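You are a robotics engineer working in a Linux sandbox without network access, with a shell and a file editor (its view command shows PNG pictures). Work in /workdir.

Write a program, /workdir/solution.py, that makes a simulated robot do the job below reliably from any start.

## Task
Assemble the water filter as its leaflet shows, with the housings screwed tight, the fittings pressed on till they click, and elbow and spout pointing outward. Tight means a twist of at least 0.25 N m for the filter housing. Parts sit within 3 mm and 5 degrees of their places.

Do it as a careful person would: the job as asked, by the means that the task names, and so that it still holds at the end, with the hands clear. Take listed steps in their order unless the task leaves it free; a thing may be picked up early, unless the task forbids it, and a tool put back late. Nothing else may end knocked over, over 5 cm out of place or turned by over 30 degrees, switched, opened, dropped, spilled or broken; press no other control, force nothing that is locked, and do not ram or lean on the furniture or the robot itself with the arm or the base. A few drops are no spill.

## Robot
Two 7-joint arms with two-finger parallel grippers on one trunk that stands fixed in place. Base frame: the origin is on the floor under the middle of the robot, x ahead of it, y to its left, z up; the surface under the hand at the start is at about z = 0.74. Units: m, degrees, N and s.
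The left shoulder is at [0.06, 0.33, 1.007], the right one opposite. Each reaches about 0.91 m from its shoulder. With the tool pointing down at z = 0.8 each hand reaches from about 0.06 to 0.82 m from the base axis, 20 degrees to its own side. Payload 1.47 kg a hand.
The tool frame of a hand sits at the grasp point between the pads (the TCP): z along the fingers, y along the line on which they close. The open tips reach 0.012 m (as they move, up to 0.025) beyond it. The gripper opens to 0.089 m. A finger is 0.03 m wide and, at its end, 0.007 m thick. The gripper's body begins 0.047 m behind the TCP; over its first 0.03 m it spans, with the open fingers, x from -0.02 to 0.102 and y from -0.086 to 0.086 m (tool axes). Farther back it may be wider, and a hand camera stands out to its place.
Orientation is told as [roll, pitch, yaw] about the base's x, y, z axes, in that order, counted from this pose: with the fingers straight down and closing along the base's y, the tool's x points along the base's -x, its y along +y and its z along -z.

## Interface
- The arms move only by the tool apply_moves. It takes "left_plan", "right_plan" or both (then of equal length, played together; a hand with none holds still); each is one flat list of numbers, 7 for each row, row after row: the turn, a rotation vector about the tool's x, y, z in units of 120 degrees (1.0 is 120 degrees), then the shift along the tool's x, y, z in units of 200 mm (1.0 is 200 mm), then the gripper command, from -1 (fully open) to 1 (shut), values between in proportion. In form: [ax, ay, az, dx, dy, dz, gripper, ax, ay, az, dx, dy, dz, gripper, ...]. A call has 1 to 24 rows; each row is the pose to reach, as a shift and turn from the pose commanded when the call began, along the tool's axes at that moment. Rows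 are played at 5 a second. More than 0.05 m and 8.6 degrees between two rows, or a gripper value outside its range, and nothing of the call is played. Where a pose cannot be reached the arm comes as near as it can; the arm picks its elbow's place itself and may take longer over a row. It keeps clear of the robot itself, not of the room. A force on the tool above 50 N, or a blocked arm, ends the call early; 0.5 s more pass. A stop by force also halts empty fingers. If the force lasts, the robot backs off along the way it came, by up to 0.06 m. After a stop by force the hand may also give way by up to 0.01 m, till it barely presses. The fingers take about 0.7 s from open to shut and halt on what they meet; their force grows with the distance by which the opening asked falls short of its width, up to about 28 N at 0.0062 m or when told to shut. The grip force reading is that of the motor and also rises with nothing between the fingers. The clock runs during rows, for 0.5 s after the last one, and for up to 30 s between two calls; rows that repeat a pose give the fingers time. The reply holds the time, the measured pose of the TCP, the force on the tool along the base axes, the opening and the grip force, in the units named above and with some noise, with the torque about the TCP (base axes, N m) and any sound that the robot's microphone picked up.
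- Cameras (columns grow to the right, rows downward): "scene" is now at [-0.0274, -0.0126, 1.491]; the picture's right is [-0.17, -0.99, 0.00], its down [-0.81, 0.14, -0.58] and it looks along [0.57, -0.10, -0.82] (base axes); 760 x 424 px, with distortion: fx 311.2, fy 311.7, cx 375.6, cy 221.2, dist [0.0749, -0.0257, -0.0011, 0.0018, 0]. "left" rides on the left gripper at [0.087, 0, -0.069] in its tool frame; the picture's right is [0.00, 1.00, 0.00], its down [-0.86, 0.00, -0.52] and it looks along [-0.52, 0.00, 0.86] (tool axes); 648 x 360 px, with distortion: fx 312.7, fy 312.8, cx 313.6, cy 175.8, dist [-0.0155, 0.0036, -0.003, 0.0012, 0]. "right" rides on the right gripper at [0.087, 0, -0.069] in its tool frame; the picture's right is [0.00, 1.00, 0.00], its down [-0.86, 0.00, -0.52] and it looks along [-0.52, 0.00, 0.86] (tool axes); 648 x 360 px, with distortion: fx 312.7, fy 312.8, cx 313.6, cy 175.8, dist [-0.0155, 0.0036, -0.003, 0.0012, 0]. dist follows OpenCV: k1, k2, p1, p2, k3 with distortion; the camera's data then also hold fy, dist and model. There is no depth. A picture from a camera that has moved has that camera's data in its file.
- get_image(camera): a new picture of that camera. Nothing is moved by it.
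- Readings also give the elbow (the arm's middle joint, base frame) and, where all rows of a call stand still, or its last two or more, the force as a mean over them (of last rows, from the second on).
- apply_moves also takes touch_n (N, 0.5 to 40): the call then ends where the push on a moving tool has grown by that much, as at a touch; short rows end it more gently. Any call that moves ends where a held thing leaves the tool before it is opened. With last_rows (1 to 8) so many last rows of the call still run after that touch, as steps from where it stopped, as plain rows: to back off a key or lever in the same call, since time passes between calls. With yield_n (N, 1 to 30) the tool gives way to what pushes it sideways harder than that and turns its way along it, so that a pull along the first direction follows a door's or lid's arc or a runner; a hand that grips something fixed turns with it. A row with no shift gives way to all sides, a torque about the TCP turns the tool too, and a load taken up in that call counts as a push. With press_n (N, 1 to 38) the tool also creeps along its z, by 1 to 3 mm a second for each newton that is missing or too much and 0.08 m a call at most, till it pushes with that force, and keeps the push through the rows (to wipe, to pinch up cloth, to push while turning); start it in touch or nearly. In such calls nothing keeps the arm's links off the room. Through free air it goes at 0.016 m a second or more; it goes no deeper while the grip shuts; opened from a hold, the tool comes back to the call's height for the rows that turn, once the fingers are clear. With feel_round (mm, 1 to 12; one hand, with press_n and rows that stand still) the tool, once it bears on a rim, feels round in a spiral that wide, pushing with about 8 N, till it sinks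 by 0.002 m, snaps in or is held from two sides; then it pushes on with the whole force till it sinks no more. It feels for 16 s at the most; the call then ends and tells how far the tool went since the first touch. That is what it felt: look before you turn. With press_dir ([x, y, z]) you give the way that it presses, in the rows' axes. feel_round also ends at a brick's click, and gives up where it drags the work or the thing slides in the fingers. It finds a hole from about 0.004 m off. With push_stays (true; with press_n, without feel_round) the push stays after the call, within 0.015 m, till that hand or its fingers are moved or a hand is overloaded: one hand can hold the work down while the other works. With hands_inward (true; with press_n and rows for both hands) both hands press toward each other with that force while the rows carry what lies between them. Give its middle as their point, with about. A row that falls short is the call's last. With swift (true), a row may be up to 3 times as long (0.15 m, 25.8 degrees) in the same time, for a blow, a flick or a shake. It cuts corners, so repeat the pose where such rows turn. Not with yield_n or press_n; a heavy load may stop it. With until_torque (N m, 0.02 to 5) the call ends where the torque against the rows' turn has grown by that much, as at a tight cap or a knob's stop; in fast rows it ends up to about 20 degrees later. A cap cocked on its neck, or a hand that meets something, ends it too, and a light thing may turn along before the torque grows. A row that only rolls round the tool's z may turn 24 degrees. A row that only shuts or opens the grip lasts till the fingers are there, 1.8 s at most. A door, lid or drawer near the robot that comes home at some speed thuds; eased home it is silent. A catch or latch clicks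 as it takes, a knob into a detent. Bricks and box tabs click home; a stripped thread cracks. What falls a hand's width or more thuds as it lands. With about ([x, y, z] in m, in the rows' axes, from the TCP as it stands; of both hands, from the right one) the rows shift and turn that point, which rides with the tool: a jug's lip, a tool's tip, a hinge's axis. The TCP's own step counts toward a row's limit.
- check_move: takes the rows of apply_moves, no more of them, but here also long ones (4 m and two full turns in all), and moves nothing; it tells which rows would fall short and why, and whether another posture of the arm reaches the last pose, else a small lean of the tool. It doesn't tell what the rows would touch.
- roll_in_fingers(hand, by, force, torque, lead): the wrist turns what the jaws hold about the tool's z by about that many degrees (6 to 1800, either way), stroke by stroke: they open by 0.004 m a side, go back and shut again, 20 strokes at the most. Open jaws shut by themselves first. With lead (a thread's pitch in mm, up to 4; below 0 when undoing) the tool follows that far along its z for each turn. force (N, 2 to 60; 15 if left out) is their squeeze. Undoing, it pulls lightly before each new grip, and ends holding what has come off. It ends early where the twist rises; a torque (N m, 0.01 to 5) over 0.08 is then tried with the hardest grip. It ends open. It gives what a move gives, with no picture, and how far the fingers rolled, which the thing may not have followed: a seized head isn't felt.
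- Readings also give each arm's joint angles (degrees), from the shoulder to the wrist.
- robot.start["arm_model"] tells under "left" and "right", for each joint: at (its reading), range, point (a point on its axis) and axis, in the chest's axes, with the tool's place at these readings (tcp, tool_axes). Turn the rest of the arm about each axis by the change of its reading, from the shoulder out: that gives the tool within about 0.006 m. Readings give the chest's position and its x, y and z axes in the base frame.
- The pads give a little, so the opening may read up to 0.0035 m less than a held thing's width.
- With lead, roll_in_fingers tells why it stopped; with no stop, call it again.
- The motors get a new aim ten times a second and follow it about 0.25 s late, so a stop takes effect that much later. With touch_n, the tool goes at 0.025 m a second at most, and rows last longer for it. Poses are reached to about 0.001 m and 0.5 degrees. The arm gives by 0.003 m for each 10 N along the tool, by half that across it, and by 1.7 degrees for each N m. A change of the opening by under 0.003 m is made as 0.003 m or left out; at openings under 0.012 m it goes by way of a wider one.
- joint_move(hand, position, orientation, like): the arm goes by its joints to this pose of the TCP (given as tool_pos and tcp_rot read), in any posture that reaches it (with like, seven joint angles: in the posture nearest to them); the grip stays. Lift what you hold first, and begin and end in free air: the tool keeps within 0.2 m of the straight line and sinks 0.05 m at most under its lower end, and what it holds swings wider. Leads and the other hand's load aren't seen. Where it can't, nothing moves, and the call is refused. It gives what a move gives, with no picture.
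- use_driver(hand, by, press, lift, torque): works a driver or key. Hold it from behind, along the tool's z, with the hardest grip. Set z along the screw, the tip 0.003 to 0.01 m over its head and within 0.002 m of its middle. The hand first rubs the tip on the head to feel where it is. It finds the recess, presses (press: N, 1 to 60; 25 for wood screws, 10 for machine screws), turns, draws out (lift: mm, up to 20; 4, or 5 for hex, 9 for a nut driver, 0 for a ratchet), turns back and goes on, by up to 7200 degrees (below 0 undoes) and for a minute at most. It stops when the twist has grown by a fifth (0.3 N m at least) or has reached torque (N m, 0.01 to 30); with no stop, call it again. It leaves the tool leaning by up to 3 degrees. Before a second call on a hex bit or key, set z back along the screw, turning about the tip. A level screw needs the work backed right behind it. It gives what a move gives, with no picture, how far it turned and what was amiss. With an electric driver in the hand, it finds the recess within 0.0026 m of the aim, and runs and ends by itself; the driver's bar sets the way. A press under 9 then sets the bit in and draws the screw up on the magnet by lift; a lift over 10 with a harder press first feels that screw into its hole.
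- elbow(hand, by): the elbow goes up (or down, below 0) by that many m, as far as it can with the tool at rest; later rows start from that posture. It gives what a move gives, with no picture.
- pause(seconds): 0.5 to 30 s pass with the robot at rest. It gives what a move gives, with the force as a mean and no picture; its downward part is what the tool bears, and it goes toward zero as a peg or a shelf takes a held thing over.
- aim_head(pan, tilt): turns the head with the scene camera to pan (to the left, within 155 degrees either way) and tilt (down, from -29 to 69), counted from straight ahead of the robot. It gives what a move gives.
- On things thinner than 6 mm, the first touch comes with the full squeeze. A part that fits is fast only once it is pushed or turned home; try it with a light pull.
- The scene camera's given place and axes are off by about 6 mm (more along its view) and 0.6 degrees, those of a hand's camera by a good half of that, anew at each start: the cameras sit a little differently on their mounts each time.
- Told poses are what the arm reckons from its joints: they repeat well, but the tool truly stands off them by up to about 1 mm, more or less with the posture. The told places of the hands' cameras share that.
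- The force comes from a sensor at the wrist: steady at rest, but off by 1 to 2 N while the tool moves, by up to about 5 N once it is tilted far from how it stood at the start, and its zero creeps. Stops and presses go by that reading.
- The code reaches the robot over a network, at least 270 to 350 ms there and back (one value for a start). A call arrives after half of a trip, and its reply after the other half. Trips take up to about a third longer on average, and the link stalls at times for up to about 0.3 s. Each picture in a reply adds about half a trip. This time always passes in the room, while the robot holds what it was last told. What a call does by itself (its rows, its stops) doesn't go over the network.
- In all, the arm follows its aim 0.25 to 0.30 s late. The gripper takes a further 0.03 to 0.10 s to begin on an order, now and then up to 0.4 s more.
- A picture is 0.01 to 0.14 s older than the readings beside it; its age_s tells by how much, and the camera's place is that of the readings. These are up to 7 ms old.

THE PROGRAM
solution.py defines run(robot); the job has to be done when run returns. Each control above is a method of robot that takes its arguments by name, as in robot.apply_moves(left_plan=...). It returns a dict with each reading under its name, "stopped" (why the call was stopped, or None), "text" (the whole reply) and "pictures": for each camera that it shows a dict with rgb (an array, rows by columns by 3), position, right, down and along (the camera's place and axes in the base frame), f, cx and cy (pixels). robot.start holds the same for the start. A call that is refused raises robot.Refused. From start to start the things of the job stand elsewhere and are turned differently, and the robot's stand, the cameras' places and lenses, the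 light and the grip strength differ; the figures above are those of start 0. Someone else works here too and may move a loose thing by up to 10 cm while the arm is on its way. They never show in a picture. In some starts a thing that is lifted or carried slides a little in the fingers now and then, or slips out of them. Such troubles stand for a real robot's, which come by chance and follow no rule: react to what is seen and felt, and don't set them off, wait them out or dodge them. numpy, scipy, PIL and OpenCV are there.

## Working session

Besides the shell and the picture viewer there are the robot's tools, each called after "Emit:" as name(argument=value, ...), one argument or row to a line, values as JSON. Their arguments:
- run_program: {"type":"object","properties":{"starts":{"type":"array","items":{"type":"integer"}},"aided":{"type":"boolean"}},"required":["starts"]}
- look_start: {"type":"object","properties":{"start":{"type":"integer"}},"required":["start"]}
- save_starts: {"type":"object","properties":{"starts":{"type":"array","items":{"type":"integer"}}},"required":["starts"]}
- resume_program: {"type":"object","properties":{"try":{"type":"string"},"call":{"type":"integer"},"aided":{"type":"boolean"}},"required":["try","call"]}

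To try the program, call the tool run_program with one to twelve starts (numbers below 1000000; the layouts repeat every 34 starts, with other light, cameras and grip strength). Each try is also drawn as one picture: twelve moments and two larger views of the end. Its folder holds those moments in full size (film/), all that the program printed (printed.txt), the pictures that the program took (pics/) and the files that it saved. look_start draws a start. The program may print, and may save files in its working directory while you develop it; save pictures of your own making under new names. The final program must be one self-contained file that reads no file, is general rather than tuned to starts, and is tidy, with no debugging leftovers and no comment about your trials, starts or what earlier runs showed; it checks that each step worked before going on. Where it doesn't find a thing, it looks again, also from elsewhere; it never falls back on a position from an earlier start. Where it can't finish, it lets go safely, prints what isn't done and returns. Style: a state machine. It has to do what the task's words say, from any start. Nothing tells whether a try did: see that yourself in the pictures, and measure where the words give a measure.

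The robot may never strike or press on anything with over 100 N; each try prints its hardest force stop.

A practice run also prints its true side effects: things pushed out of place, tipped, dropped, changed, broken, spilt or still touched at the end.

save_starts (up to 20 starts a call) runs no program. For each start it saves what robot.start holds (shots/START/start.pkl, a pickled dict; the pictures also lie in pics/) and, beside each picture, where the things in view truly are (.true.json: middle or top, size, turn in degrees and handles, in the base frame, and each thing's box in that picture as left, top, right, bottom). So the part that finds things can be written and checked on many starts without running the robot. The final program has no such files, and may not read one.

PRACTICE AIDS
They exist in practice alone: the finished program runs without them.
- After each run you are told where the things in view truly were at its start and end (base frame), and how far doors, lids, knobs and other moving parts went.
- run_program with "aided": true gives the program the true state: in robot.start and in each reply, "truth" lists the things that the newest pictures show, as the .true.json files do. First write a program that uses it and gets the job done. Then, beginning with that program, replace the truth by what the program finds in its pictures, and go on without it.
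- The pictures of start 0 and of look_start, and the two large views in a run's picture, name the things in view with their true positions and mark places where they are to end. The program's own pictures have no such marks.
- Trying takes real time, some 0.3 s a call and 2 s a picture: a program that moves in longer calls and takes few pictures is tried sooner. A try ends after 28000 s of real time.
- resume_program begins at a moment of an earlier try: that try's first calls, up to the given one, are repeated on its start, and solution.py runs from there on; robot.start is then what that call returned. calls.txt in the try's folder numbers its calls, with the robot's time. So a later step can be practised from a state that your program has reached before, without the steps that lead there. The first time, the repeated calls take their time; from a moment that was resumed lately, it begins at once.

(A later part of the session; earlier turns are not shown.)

```bash
cd /workdir && wc -l src/* dev/*.py && cat dev/build.sh
```

```text
    18 src/00_head.py
   102 src/10_geometry.py
   188 src/20_shapes.py
   154 src/30_kinematics.py
   188 src/40_camera.py
   396 src/50_sight.py
   160 src/55_scene.py
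   104 src/60_grasps.py
   213 src/65_planner.py
   133 src/68_tasks.py
   106 src/70_arm.py
   408 src/80_job.py
    64 dev/ba.py
    12 dev/ba2.py
    27 dev/cam.py
    38 dev/colours.py
     7 dev/dump.py
    15 dev/e1.py
    24 dev/e10.py
    19 dev/e11.py
    25 dev/e2.py
    16 dev/e3.py
    42 dev/e4.py
    23 dev/e5.py
    19 dev/e6.py
    29 dev/e7.py
    22 dev/e8.py
    20 dev/e9.py
    91 dev/eng0.py
    27 dev/kin.py
    37 dev/lib0.py
     9 dev/lib1.py
    41 dev/lib2.py
    61 dev/load.py
    14 dev/m1.py
    25 dev/m2.py
    19 dev/m3.py
    10 dev/m4.py
    17 dev/mont.py
    15 dev/ortho.py
    48 dev/ref.py
    32 dev/shapefit.py
    12 dev/sheet.py
    19 dev/survey_prog.py
    23 dev/t1.py
     8 dev/t2.py
    67 dev/t3.py
    18 dev/truth.py
   143 dev/wrap.py
  3308 total
#!/bin/bash
# build.sh [final | extra files...]
cd /workdir
if [ "$1" = final ]; then cat src/[0-9]*.py > solution.py; else cat src/[0-9]*.py dev/wrap.py "$@" > solution.py; fi
python -c "compile(open('solution.py').read(),'solution.py','exec')" && wc -l solution.py
```

```bash
cd /workdir && cat src/00_head* src/10_geometry* src/20_shapes*
```

```text
"""Assembles the water filter shown on the leaflet.

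The program is a state machine (see `Job`).  It builds a model of the table from the hand
cameras, plans every pick and placement against that model, and checks each step by touch,
sound or sight before it goes on.  Lengths are in millimetres and angles in degrees; they are
converted only where the robot is called.
"""
import copy
import functools
import heapq
import itertools
from collections import Counter, defaultdict, namedtuple
from dataclasses import dataclass

import cv2
import numpy as np
from scipy import ndimage
from scipy.spatial.transform import Rotation


# --------------------------------------------------------------------------------------------
# Geometry: poses are 4 x 4 matrices, and most helpers also take stacks of them
# --------------------------------------------------------------------------------------------

X, Y, Z = np.eye(3)


def frame(rotation=np.eye(3), origin=(0, 0, 0)):
    rotation, origin = np.asarray(rotation, float), np.asarray(origin, float)
    pose = np.zeros(np.broadcast_shapes(rotation.shape[:-2], origin.shape[:-1]) + (4, 4))
    pose[..., :3, :3], pose[..., :3, 3], pose[..., 3, 3] = rotation, origin, 1
    return pose


def shift(x=0, y=0, z=0):
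    return frame(origin=np.stack(np.broadcast_arrays(x, y, z), -1))


def spin(vector):
    """The pose that turns about the origin by a rotation vector."""
    vector = np.asarray(vector, float)
    matrix = Rotation.from_rotvec(vector.reshape(-1, 3), degrees=True).as_matrix()
    return frame(matrix.reshape(vector.shape[:-1] + (3, 3)))


def turn(axis, angle):
    return spin(np.multiply.outer(angle, axis))


def inverse(pose):
    return np.linalg.inv(pose)


def moved(pose, points):
    return np.asarray(points, float) @ np.swapaxes(pose[..., :3, :3], -1, -2) + pose[..., None, :3, 3]


def point_of(pose, point):
    return pose[..., :3, :3] @ np.asarray(point, float) + pose[..., :3, 3]


def raised(pose, height):
    return shift(z=height) @ pose


def norm(vectors):
    return np.linalg.norm(vectors, axis=-1)


def unit(vectors):
    return vectors / np.maximum(norm(vectors), 1e-9)[..., None]


def angle_between(a, b):
    return np.degrees(np.arccos(np.clip(np.sum(unit(a) * unit(b), -1), -1, 1)))


def rotation_vector(pose):
    vector = Rotation.from_matrix(pose[..., :3, :3].reshape(-1, 3, 3)).as_rotvec(degrees=True)
    return vector.reshape(pose.shape[:-2] + (3,))


def swing(a, b):
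    """The smallest rotation that takes direction a to direction b."""
    axis = np.cross(a, b)
    if norm(axis) < 1e-9:
        axis = np.cross(a, X if abs(a[0]) < 0.9 else Y)
    return turn(unit(axis), angle_between(a, b))


def turned_about(pose, rotation, pivot):
    return frame(origin=pivot) @ rotation @ frame(origin=-np.asarray(pivot)) @ pose


def blend(start, end, shares):
    """Poses on the straight way from one pose to another."""
    step = inverse(start) @ end
    return start @ frame(spin(np.outer(shares, rotation_vector(step)))[:, :3, :3],
                         np.outer(shares, step[:3, 3]))


def heading(pose):
    return np.degrees(np.arctan2(pose[..., 1, 0], pose[..., 0, 0]))


def tilt(pose):
    return angle_between(pose[..., :3, 2], Z)


def wrapped(angle):
    return (angle + 180) % 360 - 180


def grid(*axes):
    return np.stack(np.meshgrid(*axes, indexing="ij"), -1).reshape(-1, len(axes)).astype(float)


def circle(count):
    angles = np.arange(count) * 2 * np.pi / count
    return np.stack([np.cos(angles), np.sin(angles), 0 * angles], 1)


# --------------------------------------------------------------------------------------------
# Shapes of the things on the table, each built of rods and slabs
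# --------------------------------------------------------------------------------------------

TABLE = 740.0
Solid = namedtuple("Solid", "pose half is_round bore colour")


def rod(radius, bottom, top, colour, pose=np.eye(4), bore=0.0):
    return Solid(pose @ shift(z=(bottom + top) / 2), np.array([radius, radius, (top - bottom) / 2]), True, bore, colour)


def slab(length, width, bottom, top, colour, pose=np.eye(4)):
    return Solid(pose @ shift(z=(bottom + top) / 2), np.array([length, width, top - bottom]) / 2, False, 0.0, colour)


def gap_to(solid, pose, points):
    """Signed distances of points from a solid that belongs to a body at this pose."""
    place = pose @ solid.pose
    local = np.abs((points - place[:3, 3]) @ place[:3, :3])
    if solid.is_round:
        radial = np.hypot(local[..., 0], local[..., 1])
        sides = [np.maximum(radial - solid.half[0], solid.bore - radial) if solid.bore else radial - solid.half[0],
                 local[..., 2] - solid.half[2]]
    else:
        sides = [local[..., i] - solid.half[i] for i in range(3)]
    return np.sqrt(sum(np.maximum(side, 0) ** 2 for side in sides)) + np.minimum(np.maximum.reduce(sides), 0)


def ray_entry(solid, pose, origin, directions):
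    """How far along each direction a ray from the origin enters the solid; infinite on a miss."""
    place = pose @ solid.pose
    start, way = (origin - place[:3, 3]) @ place[:3, :3], directions @ place[:3, :3] + 1e-12
    ends = (np.array([-solid.half, solid.half]) - start)[:, None] / way
    enter, leave = ends.min(0), ends.max(0)
    if not solid.is_round:
        enter, leave = enter.max(1), leave.min(1)
        return np.where((enter < leave) & (leave > 0), enter, np.inf)
    square = np.sum(way[:, :2] ** 2, 1)
    nearest = -(way[:, :2] @ start[:2]) / square
    miss = start[:2] @ start[:2] / square - nearest ** 2
    outer, inner = (np.sqrt(np.maximum(r ** 2 / square - miss, 0)) for r in (solid.half[0], solid.bore))
    enter, leave = np.maximum(enter[:, 2], nearest - outer), np.minimum(leave[:, 2], nearest + outer)
    enter = np.where(np.abs(enter - nearest) < inner, nearest + inner, enter)
    return np.where((enter < leave) & (leave > 0), enter, np.inf)


def skin(solid, spacing):
    """Points on the surface of a solid, in the frame of its body."""
    def steps(half):
        return np.linspace(-half, half, int(np.ceil(2 * half / spacing)) + 1)

    if solid.is_round:
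        radius, height = solid.half[0], solid.half[2]
        rings = [(radius, z) for z in steps(height)]
        rings += [(r, z) for r in np.arange(radius - spacing, solid.bore, -spacing) for z in (-height, height)]
        points = np.vstack([circle(max(6, int(2 * np.pi * r / spacing))) * r + z * Z for r, z in rings])
    else:
        points = grid(*map(steps, solid.half))
        points = points[np.isclose(np.abs(points), solid.half).any(1)]
    return moved(solid.pose, points)


def hull(solid):
    """Points that span a solid, in the frame of its body."""
    if solid.is_round:
        return moved(solid.pose, np.vstack([circle(24) + Z, circle(24) - Z]) * solid.half)
    return moved(solid.pose, grid(*[np.linspace(-half, half, 2 + int(half / 25)) for half in solid.half]))


def outline(solid, eye, spacing):
    """Points and directions of the edges that a solid may show to an eye, in its body's frame."""
    def steps(half):
        count = max(1, min(40, int(2 * half / spacing)))
        return ((np.arange(count) + 0.5) / count * 2 - 1) * half

    eye, pieces = point_of(inverse(solid.pose), eye), []
    if solid.is_round:
        radius, height = solid.half[0], solid.half[2]
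        if height > 1:
            aside = np.degrees(np.arccos(min(1, radius / max(norm(eye[:2]), 1e-6))))
            for angle in np.degrees(np.arctan2(eye[1], eye[0])) + np.array([-aside, aside]):
                pieces.append((moved(turn(Z, angle), grid([radius], [0], steps(height))), Z))
        for r, z in itertools.product({radius, solid.bore} - {0}, (-height, height)):
            ring = circle(int(np.clip(2 * np.pi * r / spacing, 6, 60)))
            pieces.append((ring * r + z * Z, np.cross(Z, ring)))
    else:
        for axis in range(3):
            spans = [steps(half) if i == axis else (-half, half) for i, half in enumerate(solid.half)]
            pieces.append((grid(*spans), np.eye(3)[axis]))
    points = np.vstack([points for points, _ in pieces])
    ways = np.vstack([np.broadcast_to(way, points.shape) for points, way in pieces])
    return moved(solid.pose, points), ways @ solid.pose[:3, :3].T


BASE_TOP = 36.0
COLLARS = [(-87, 32), (0, 32), (87, 32)]
STUDS = {"elbow": (-105, -50), "gauge": (-40, -50), "knob": (35, -50), "spout": (105, -50)}
STUD_HEIGHT = 14.0
SPOUT_HOLDER = shift(-10, -74, 8)
SPOUT_BEND = [rod(6, -6, 6, "chrome", shift(35, 0, 135) @ turn(Y, angle) @ shift(-35)) for angle in range(9, 180, 18)]

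SHAPES = {
    "ring": [rod(28.4, 0, 5.4, "red", bore=23.7)],
    "sediment": [rod(18.8, 0, 100, "white")],
    "carbon": [rod(18.8, 0, 100, "black")],
    "resin": [rod(18.8, 0, 100, "orange")],
    "plug": [rod(17.7, 12, 16.2, "green"), rod(4.7, 0, 12, "green"), rod(7.6, 16.2, 30, "green")],
    "housing": [rod(26, 0, 95, "glass"), rod(28, 95, 116, "blue"), rod(26, 116, 124, "glass")],
    "gauge": [rod(17, 34, 34.3, "white"), rod(17, 21, 34, "chrome"), rod(8, 0, 21, "chrome")],
    "knob": [rod(13.7, 0, 24, "blue"), rod(4.5, -0.15, 0.05, "black")],
    "elbow": [rod(10, 0, 32, "grey"), rod(7.5, 6, 34, "grey", shift(z=23) @ turn(Y, 90))],
    "spout": [rod(6, 30, 135, "chrome"), rod(10, 0, 30, "chrome"), *SPOUT_BEND, rod(6, 123, 135, "chrome", shift(70))],
    "base": [slab(279, 149, 0, BASE_TOP, "white"),
             *[rod(22.4, BASE_TOP, BASE_TOP + 19.3, "white", shift(*at), bore=20) for at in COLLARS],
             *[rod(17, BASE_TOP, BASE_TOP + 0.1, colour, shift(*at)) for colour, at in zip(("black", "orange"), COLLARS[1:])],
             *[rod(5, BASE_TOP, BASE_TOP + 26, "white", shift(*at)) for at in COLLARS],
             *[rod(radius, BASE_TOP, BASE_TOP + STUD_HEIGHT, "chrome", shift(*at))
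               for radius, at in zip((4.5, 3.5, 4, 5), STUDS.values())]],
    "ring board": [slab(269, 239, 0, 8, "teal"), slab(32, 180, 8, 22, "teal", shift(-4.5)),
                   *[slab(7, 60, 8, 16, "teal", shift(x, y)) for x in (-104, -76) for y in (-87, 0, 87)]],
    "spout board": [slab(269, 239, 0, 8, "teal"), rod(13, 0, 26, "teal", SPOUT_HOLDER, bore=10),
                    *[rod(4, 8, 20, "teal", shift(-95, y)) for y in (-70, 0, 70)]],
    "leaflet": [slab(3, 430, 0, 318, "paper", turn(Y, 31.5))],
}
FURNISHINGS = ("leaflet", "base", "ring board", "spout board")
FLAT, FREE = np.array([1.0, 1, 0, 0, 0, 1]), np.ones(6)


def whole_skin(solids):
    return np.vstack([skin(solid, 6 if max(solid.half) < 100 else 25) for solid in solids])


SKINS = {kind: whole_skin(solids) for kind, solids in SHAPES.items()}


class Body:
    """A thing in the robot's model of the table.  `freedom` tells along and about which axes
    its pose may be uncertain."""

    def __init__(self, kind, pose, solids=None, freedom=FREE):
        self.kind, self.pose = kind, pose
        self.freedom = FLAT if kind in FURNISHINGS else freedom
        self.solids = solids or SHAPES[kind]
        self.skin = whole_skin(self.solids) if solids else SKINS[kind]
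        self.middle, self.half = (self.skin.max(0) + self.skin.min(0)) / 2, np.ptp(self.skin, axis=0) / 2
        self.reach = norm(self.skin - self.middle).max()

    def at(self, pose, freedom=None):
        """A copy of the body at another pose."""
        other = copy.copy(self)
        other.pose, other.freedom = pose, self.freedom if freedom is None else freedom
        return other

    @property
    def centre(self):
        return point_of(self.pose, self.middle)

    @property
    def bottom(self):
        return moved(self.pose, self.skin)[:, 2].min()

    def faces(self, end):
        """Which points of the skin look along the body's axis, or against it."""
        return self.gap(moved(self.pose, self.skin + end * Z)) > 0.3

    def gap(self, points):
        return np.min([gap_to(solid, self.pose, points) for solid in self.solids], 0)

    def ball_gaps(self, balls, far):
        """The gap to each of an array of balls; those that are surely far off count as `far`."""
        boxed = np.abs((balls[..., :3] - self.centre) @ self.pose[:3, :3]) - self.half
        near = (boxed < (balls[..., 3:] + far)).all(-1)
        gaps = np.full(near.shape, float(far))
        gaps[near] = np.minimum(self.gap(balls[near][:, :3]) - balls[near][:, 3], far)
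        return gaps

    def hides(self, eye, points):
        """Which of the points the body hides from an eye."""
        rays, hidden = unit(points - eye), np.zeros(len(points), bool)
        near = norm(np.cross(rays, self.centre - eye)) < self.reach + 3
        if near.any():
            entry = np.min([ray_entry(solid._replace(half=solid.half - 0.1, bore=solid.bore and solid.bore + 0.1),
                                      self.pose, eye, rays[near]) for solid in self.solids], 0)
            hidden[near] = entry < norm(points[near] - eye) - 0.3
        return hidden
```

```bash
cd /workdir && cat src/30_* src/40_*
```

```text
# --------------------------------------------------------------------------------------------
# The robot's own shape and joints
# --------------------------------------------------------------------------------------------

FULL_OPENING = 89.0
TOOL_DOWN = frame(np.diag([-1.0, 1.0, -1.0]))
CAMERA_IN_TOOL = shift(86.7, 0, -69.6) @ turn(Y, -31.13) @ turn(Z, 90)


def tip_depth(opening):
    """How far the finger tips stand beyond the TCP: the fingers swing on links."""
    return np.sqrt(55 ** 2 - (opening / 2 - 9) ** 2) - 29.2


def balls(points, radius):
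    points = np.atleast_2d(np.asarray(points, float))
    return np.c_[points, np.full(len(points), float(radius))]


def finger_balls(opening):
    """The pads of both fingers as rows of (x, y, z, radius) in the tool frame."""
    inner, tip = opening / 2, tip_depth(opening)
    across = np.linspace(-14, 14, 5)
    finger = np.vstack([balls(grid(across, [inner + 1, inner + 6], tip - np.array([1, 8, 15])), 1),
                        balls(grid(across[::2] * 0.75, [inner + 5], tip - np.array([23, 31, 39])), 5)])
    return np.vstack([finger, finger * (1, -1, 1, 1)])


def palm_balls(opening):
    """The rest of the hand, with a margin: finger links, body, camera and wrist."""
    inner, tip = opening / 2, tip_depth(opening)
    links = np.vstack([balls(grid([-6, 6], [inner + 9], [tip - 48]), 9),
                       balls([(0, inner + 16, tip - 58), (0, inner + 25, tip - 68),
                              (0, inner + 32, tip - 80), (0, inner / 2 + 38, -88)], 10)])
    return np.vstack([links, links * (1, -1, 1, 1),
                      balls(grid([-12, 0, 12], np.linspace(-42, 42, 7), [-57]), 10),
                      balls(grid([0], [-27, 0, 27], [-80]), 25),
                      balls(grid([0], [-18, 18], [-108]), 32),
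                      balls(grid([0], [-8, 8], [-140]), 38),
                      balls(grid([0], [0], [-170, -200, -230]), 40),
                      balls(grid([-46], [-8, 8], [-94, -108]), 14),
                      balls(grid([93], [-10, 10], [-82]), 20),
                      balls([(70, 0, -100), (48, 0, -114)], 16)]) + (0, 0, 0, 3)


@functools.cache
def hand_balls(opening):
    return np.vstack([finger_balls(opening), palm_balls(opening)])


def finger_body(tool, opening):
    """The fingers as they stand in their own camera's way, drawn a little too large."""
    tip = tip_depth(opening)
    return Body("fingers", tool, [slab(33, thick, tip - back, tip - front, "black", shift(y=side * (opening + thick) / 2))
                                  for thick, back, front in ((9, 17, -1.5), (12, 38, 15), (21, 75, 37)) for side in (-1, 1)])


def placed_balls(poses, local):
    """Balls given in a frame, for each of a stack of poses of that frame."""
    centres = moved(poses, local[..., :3])
    return np.concatenate([centres, np.broadcast_to(local[..., 3:], centres.shape[:-1] + (1,))], -1)


class Chain:
    """Forward and inverse kinematics of one arm, with the elbow kept over the shoulder."""

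    SOLVED = [0, 1, 3, 4, 5, 6]

    def __init__(self, start, side):
        model = start["arm_model"][side]
        chest = frame(np.transpose(start["chest axes"]), 1000 * np.array(start["chest position"]))
        self.zero = np.array(model["at"], float)
        self.limits = np.array(model["range"], float)
        self.points = moved(chest, 1000 * np.array(model["point"]))
        self.axes = unit(np.array(model["axis"]) @ chest[:3, :3].T)
        self.tool = chest @ frame(Rotation.from_matrix(np.transpose(model["tool_axes"])).as_matrix(),
                                  1000 * np.array(model["tcp"]))
        self.shoulder = self.points[0]

    def forward(self, joints):
        """Tool poses, joint points and joint axes for a stack of joint angles."""
        change = np.radians(np.atleast_2d(joints) - self.zero)
        rotation, origin = np.tile(np.eye(3), (len(change), 1, 1)), np.zeros((len(change), 3))
        points, axes = [], []
        for point, axis, angle in zip(self.points, self.axes, change.T[:, :, None, None]):
            cross = np.cross(np.eye(3), axis)
            points.append(rotation @ point + origin)
            axes.append(rotation @ axis)
            rotation = rotation @ (np.eye(3) + np.sin(angle) * cross + (1 - np.cos(angle)) * (cross @ cross))
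            origin = points[-1] - rotation @ point
        return frame(rotation, origin) @ self.tool, np.stack(points, 1), np.stack(axes, 1)

    def descend(self, goals, joints, rounds=14):
        """Damped least squares from the given joint angles; also returns the miss in mm."""
        joints = np.array(np.broadcast_to(joints, (len(goals), 7)), float)
        for _ in range(rounds + 1):
            tools, points, axes = self.forward(joints)
            miss = np.c_[goals[:, :3, 3] - tools[:, :3, 3],
                         200 * np.radians(rotation_vector(goals @ inverse(tools)))]
            slope = np.concatenate([np.cross(axes, tools[:, None, :3, 3] - points), 200 * axes], 2)
            slope = slope[:, self.SOLVED]
            step = np.linalg.solve(slope @ slope.swapaxes(1, 2) + 60 * np.eye(6), slope @ miss[..., None])[..., 0]
            step[:, :5] *= np.minimum(1, 0.5 / np.abs(step[:, :5]).max(1, initial=1e-9))[:, None]
            joints[:, self.SOLVED] += np.degrees(step)
            joints[:, 3] = np.clip(joints[:, 3], 28, 180)
        return joints, norm(miss)

    def strain(self, joints, miss=0.0):
        """How awkward a posture is; infinite where it should not be used."""
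        bend, roll, wrist, twist = joints[..., 3], *np.abs(np.moveaxis(joints[..., 4:], -1, 0))
        excess = [(62 - bend) / 10, (bend - 150) / 10, (roll - 90) / 20, (35 - wrist) / 10,
                  (twist - 145) / 12, (joints[..., 5] - 125) / 15]
        usable = ((joints > self.limits[:, 0] + 6) & (joints < self.limits[:, 1] - 6)).all(-1)
        usable &= (miss < 1) & (bend > 40) & (wrist > 12) & (roll < 140) & (np.abs(joints[..., 0]) < 110)
        return np.where(usable, np.sum(np.maximum(excess, 0) ** 2, 0), np.inf)

    def solve(self, goals):
        """The easiest posture for each of a stack of tool poses, and its strain."""
        best, strain = np.zeros((len(goals), 7)), np.full(len(goals), np.inf)
        wrist = goals[:, :3, 3] - 247 * goals[:, :3, 2] - self.shoulder
        for bend in (70, -40):
            todo = np.flatnonzero((strain > 1) & (norm(wrist) < 730) & ((bend > 0) | (goals[:, 2, 2] > -0.93)))
            if len(todo) == 0:
                continue
            seed = np.tile([0.0, 10, 0, 110, 0, bend, 0], (len(todo), 1))
            seed[:, 0] = np.degrees(np.arctan2(wrist[todo, 1], wrist[todo, 0])) * np.sign(self.axes[0, 2])
            tools, _, axes = self.forward(seed)
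            seed[:, 6] = heading(inverse(tools) @ goals[todo]) * np.sum(axes[:, 6] * tools[:, :3, 2], 1)
            joints, miss = self.descend(goals[todo], seed)
            joints = wrapped(joints)
            found = self.strain(joints, miss)
            better = found < strain[todo]
            best[todo[better]], strain[todo[better]] = joints[better], found[better]
        return best, strain

    def bulk(self, joints):
        """Upper arm, forearm, wrist and hand as large balls, for a stack of postures."""
        tools, points, axes = self.forward(joints)
        shoulder, elbow, wrist = points[:, 0], points[:, 3], points[:, 5]
        bend = wrist + axes[:, 4] * np.sum((elbow - wrist) * axes[:, 4], 1)[:, None] * 0.7
        flange = point_of(tools, (0, 0, -247))
        runs = [(shoulder, elbow, 4, 68), (elbow, bend, 3, 62), (bend, wrist, 5, 50), (wrist, flange, 2, 52),
                (flange, point_of(tools, (30, 0, -20)), 3, 95)]
        return np.stack([np.c_[a + (b - a) * share, np.full(len(a), radius)]
                         for a, b, count, radius in runs for share in np.linspace(0, 1, count + 1)[1:]], 1)


def looking_at(target, distance, azimuth, lean):
    """The tool pose whose camera looks at a point, leaning from the vertical toward an azimuth."""
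    tool = turn(Z, azimuth) @ turn(Y, 31.13 - np.asarray(lean)) @ TOOL_DOWN
    camera = tool @ CAMERA_IN_TOOL
    return frame(origin=np.asarray(target) - point_of(camera, (0, 0, distance))) @ tool


# --------------------------------------------------------------------------------------------
# Pictures
# --------------------------------------------------------------------------------------------

# Each colour as log(R/G), log(B/G) and log(G), counted from the table's wood: mean, then spread.
COLOURS = {
    "wood": ((0.0, 0.0, -0.03), (0.04, 0.05, 0.2)),
    "teal": ((-0.395, 0.49, -0.42), (0.035, 0.04, 0.26)),
    "white": ((-0.275, 0.44, 0.33), (0.03, 0.045, 0.24)),
    "black": ((-0.21, 0.47, -1.36), (0.07, 0.08, 0.27)),
    "grey": ((-0.255, 0.44, -0.14), (0.05, 0.06, 0.27)),
    "orange": ((0.29, -0.52, -0.43), (0.09, 0.12, 0.32)),
    "red": ((0.79, 0.36, -1.0), (0.16, 0.08, 0.3)),
    "green": ((-1.02, -0.32, -0.08), (0.15, 0.11, 0.24)),
    "blue": ((-0.59, 0.95, -0.45), (0.17, 0.13, 0.34)),
    "glass on teal": ((-0.47, 0.65, -0.36), (0.06, 0.06, 0.22)),
    "glass on wood": ((-0.33, 0.49, -0.23), (0.09, 0.11, 0.17)),
}


def mount_from(errors):
    """The correction of a camera's told pose, from six errors counted in their usual sizes."""
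    return frame(origin=3 * errors[..., :3]) @ spin(0.35 * errors[..., 3:])


class Camera:
    """A hand camera, with the errors of its mount and the colour in which it sees the table."""

    def __init__(self, picture):
        self.matrix = np.array([[picture["f"], 0, picture["cx"]],
                                [0, picture.get("fy", picture["f"]), picture["cy"]], [0, 0, 1]])
        self.height, self.width = picture["rgb"].shape[:2]
        self.maps = cv2.initUndistortRectifyMap(self.matrix, np.array(picture.get("dist", np.zeros(5)), float),
                                                None, self.matrix, (self.width, self.height), cv2.CV_32FC1)
        self.errors = np.zeros(6)
        self.wood = None

    @property
    def errors(self):
        return self._errors

    @errors.setter
    def errors(self, errors):
        self._errors, self.mount = errors, mount_from(errors)


class View:
    """One picture, free of distortion, with the place from which it was taken."""

    def __init__(self, camera, picture, opening):
        self.camera, self.opening = camera, opening
        self.rgb = cv2.remap(picture["rgb"], *camera.maps, cv2.INTER_CUBIC, borderMode=cv2.BORDER_REPLICATE)
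        axes = np.transpose([picture["right"], picture["down"], picture["along"]])
        self.told = frame(Rotation.from_matrix(axes).as_matrix(), 1000 * np.array(picture["position"]))
        self.tool = self.told @ inverse(CAMERA_IN_TOOL)
        self.fingers = finger_body(self.tool, opening)
        self.smooth = cv2.GaussianBlur(np.sqrt(self.rgb.astype(np.float32) + 8), (0, 0), 0.6)
        self.likeness, self.likeliest = {}, None

    def tints(self):
        red, green, blue = np.moveaxis(2 * np.log(self.smooth), -1, 0)
        return np.dstack([red - green, blue - green, green])

    def weigh_colours(self):
        """Works out the log-likelihood of each colour at each pixel.  The exposure differs from
        picture to picture, so it is taken from the wood or the boards in view."""
        tints, gains = self.tints() - self.camera.wood, []
        for name in ("wood", "teal"):
            offsets = tints[::3, ::3].reshape(-1, 3) - COLOURS[name][0]
            gains.append(offsets[(norm(offsets[:, :2]) < 0.08) & (np.abs(offsets[:, 2]) < 0.6)])
        gains = np.vstack([gains[0], gains[1][::4], np.zeros((100, 3))])
        tints -= np.median(gains, 0).astype(np.float32)
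        for name, (mean, spread) in COLOURS.items():
            distance = np.sum(((tints - np.float32(mean)) / np.float32(spread)) ** 2, -1)
            self.likeness[name] = (-5.5 * np.log1p(distance / 8) - np.sum(np.log(spread))).astype(np.float16)
        self.likeliest = np.max([np.float32(likeness) for likeness in self.likeness.values()], 0)

    @property
    def pose(self):
        return self.told @ self.camera.mount

    @property
    def eye(self):
        return self.pose[:3, 3]

    def project(self, points):
        pose = self.pose
        seen = (points - pose[:3, 3]) @ (pose[:3, :3] @ self.camera.matrix.T)
        return np.where(seen[..., 2:] > 10, seen[..., :2] / np.maximum(seen[..., 2:], 10), -1e4)

    def shows(self, pixels, border=2):
        return ((pixels > border) & (pixels < np.array([self.camera.width, self.camera.height]) - 1 - border)).all(-1)

    def look_up(self, picture, pixels):
        """A map's values at the nearest pixels; those outside the picture get its border's."""
        column = np.clip(pixels[..., 0] + 0.5, 0, self.camera.width - 1).astype(int)
        return picture[np.clip(pixels[..., 1] + 0.5, 0, self.camera.height - 1).astype(int), column]

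    def paint(self, picture, points, value, grow=0):
        """Fills the convex outline of some points."""
        depth = (points - self.eye) @ self.pose[:3, 2]
        if (depth > 20).sum() > 2:
            hull = cv2.convexHull(np.clip(self.project(points[depth > 20]), -9000, 9000).astype(np.float32))
            cv2.fillConvexPoly(picture, np.int32(hull * 16), value, shift=4)
            if grow:
                cv2.polylines(picture, [np.int32(hull * 16)], True, value, 2 * grow, shift=4)

    def bearings(self, pixels):
        return np.c_[pixels, np.ones(len(pixels))] @ inverse(self.camera.matrix).T

    def rays(self, pixels):
        return self.bearings(pixels) @ self.pose[:3, :3].T


def crossing(eye_a, ray_a, eye_b, ray_b):
    """Where pairs of rays meet, and the angle in radians by which they miss each other."""
    ray_a, ray_b, between = unit(ray_a), unit(ray_b), eye_b - eye_a
    normal = np.cross(ray_a, ray_b)
    size = norm(normal) + 1e-9
    far_a, far_b = (np.sum(np.cross(between, ray) * normal, -1) / size ** 2 for ray in (ray_b, ray_a))
    points = (eye_a + ray_a * far_a[:, None] + eye_b + ray_b * far_b[:, None]) / 2
    return points, np.sum(between * normal, -1) / size / np.hypot(far_a, far_b)


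def feature_pairs(views):
    """Features found in two views: the views' numbers and the two bearings."""
    sift, matcher, features, pairs = cv2.SIFT_create(1500, contrastThreshold=0.015), cv2.BFMatcher(), [], []
    for view in views:
        spots, looks = sift.detectAndCompute(cv2.cvtColor(view.rgb, cv2.COLOR_RGB2GRAY), None)
        features.append((view.bearings(np.reshape([spot.pt for spot in spots], (-1, 2)) - 0.25), looks))
    for (i, (ways_a, looks_a)), (j, (ways_b, looks_b)) in itertools.combinations(enumerate(features), 2):
        if min(len(ways_a), len(ways_b)) > 2 and norm(views[i].eye - views[j].eye) > 40:
            pairs += [(i, j, *ways_a[best.queryIdx], *ways_b[best.trainIdx])
                      for best, second in matcher.knnMatch(looks_a, looks_b, 2) if best.distance < 0.75 * second.distance]
    return np.reshape(pairs, (-1, 8))


def calibrate(cameras, views):
    """Finds how the cameras really sit on the hands: rays to one feature must meet, and the
    features of the table top must lie at its height."""
    told = np.array([view.told for view in views])
    owner = np.array([cameras.index(view.camera) for view in views])

    def meet(errors, pairs):
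        poses = told @ mount_from(errors.reshape(-1, 6))[owner]
        a, b = poses[pairs[:, 0].astype(int)], poses[pairs[:, 1].astype(int)]
        points, miss = crossing(a[:, :3, 3], np.einsum("nij,nj->ni", a[:, :3, :3], pairs[:, 2:5]),
                                b[:, :3, 3], np.einsum("nij,nj->ni", b[:, :3, :3], pairs[:, 5:8]))
        return points[:, 2] - TABLE, miss * cameras[0].matrix[0, 0]

    def misfit(errors):
        height, miss = meet(errors, pairs)
        return np.r_[miss, 0.15 * height[on_table]]

    errors, pairs = np.zeros(6 * len(cameras)), feature_pairs(views)
    height, miss = meet(errors, pairs)
    pairs = pairs[(np.abs(miss) < 10) & (height > -25) & (height < 300)]
    on_table = np.zeros(len(pairs), bool)
    for scale in (2.0, 0.5, 0.4, 0.3):
        errors = least_misfit(misfit, errors, scale, 0.4)
        height, miss = meet(errors, pairs)
        heights = np.arange(-7, 7, 0.25)
        level = heights[np.argmax(np.exp(-(height[np.abs(miss) < 0.6, None] - heights) ** 2 / 4).sum(0))]
        on_table = (np.abs(miss) < 0.6) & (np.abs(height - level) < 2.5) & (scale < 1)
    for camera, own in zip(cameras, errors.reshape(-1, 6)):
        camera.errors = own


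def find_wood(camera, views):
    """Takes the warmest large patch of colour under the camera for the table's wood."""
    floor = grid(np.arange(420, 800, 6), np.arange(-500, 500, 6), [TABLE])
    tints = np.vstack([view.look_up(view.tints(), view.project(floor))[view.shows(view.project(floor))]
                       for view in views if view.camera is camera])
    warmth = tints[:, 0] - tints[:, 1]
    camera.wood = np.median(tints[np.abs(warmth - np.percentile(warmth, 85)) < 0.15], 0)


def least_misfit(misfit, values, scale, noise, rounds=5):
    """Robust Gauss-Newton.  The values are counted in spreads about their expected zero."""
    for _ in range(rounds):
        residual = misfit(values)
        weight = 1 / np.sqrt(1 + (residual / scale) ** 2) / noise
        slope = np.stack([misfit(values + step) - residual for step in 1e-4 * np.eye(len(values))], 1) * 1e4
        slope *= weight[:, None]
        values = values - np.linalg.solve(slope.T @ slope + np.eye(len(values)), slope.T @ (residual * weight) + values)
    return values
```

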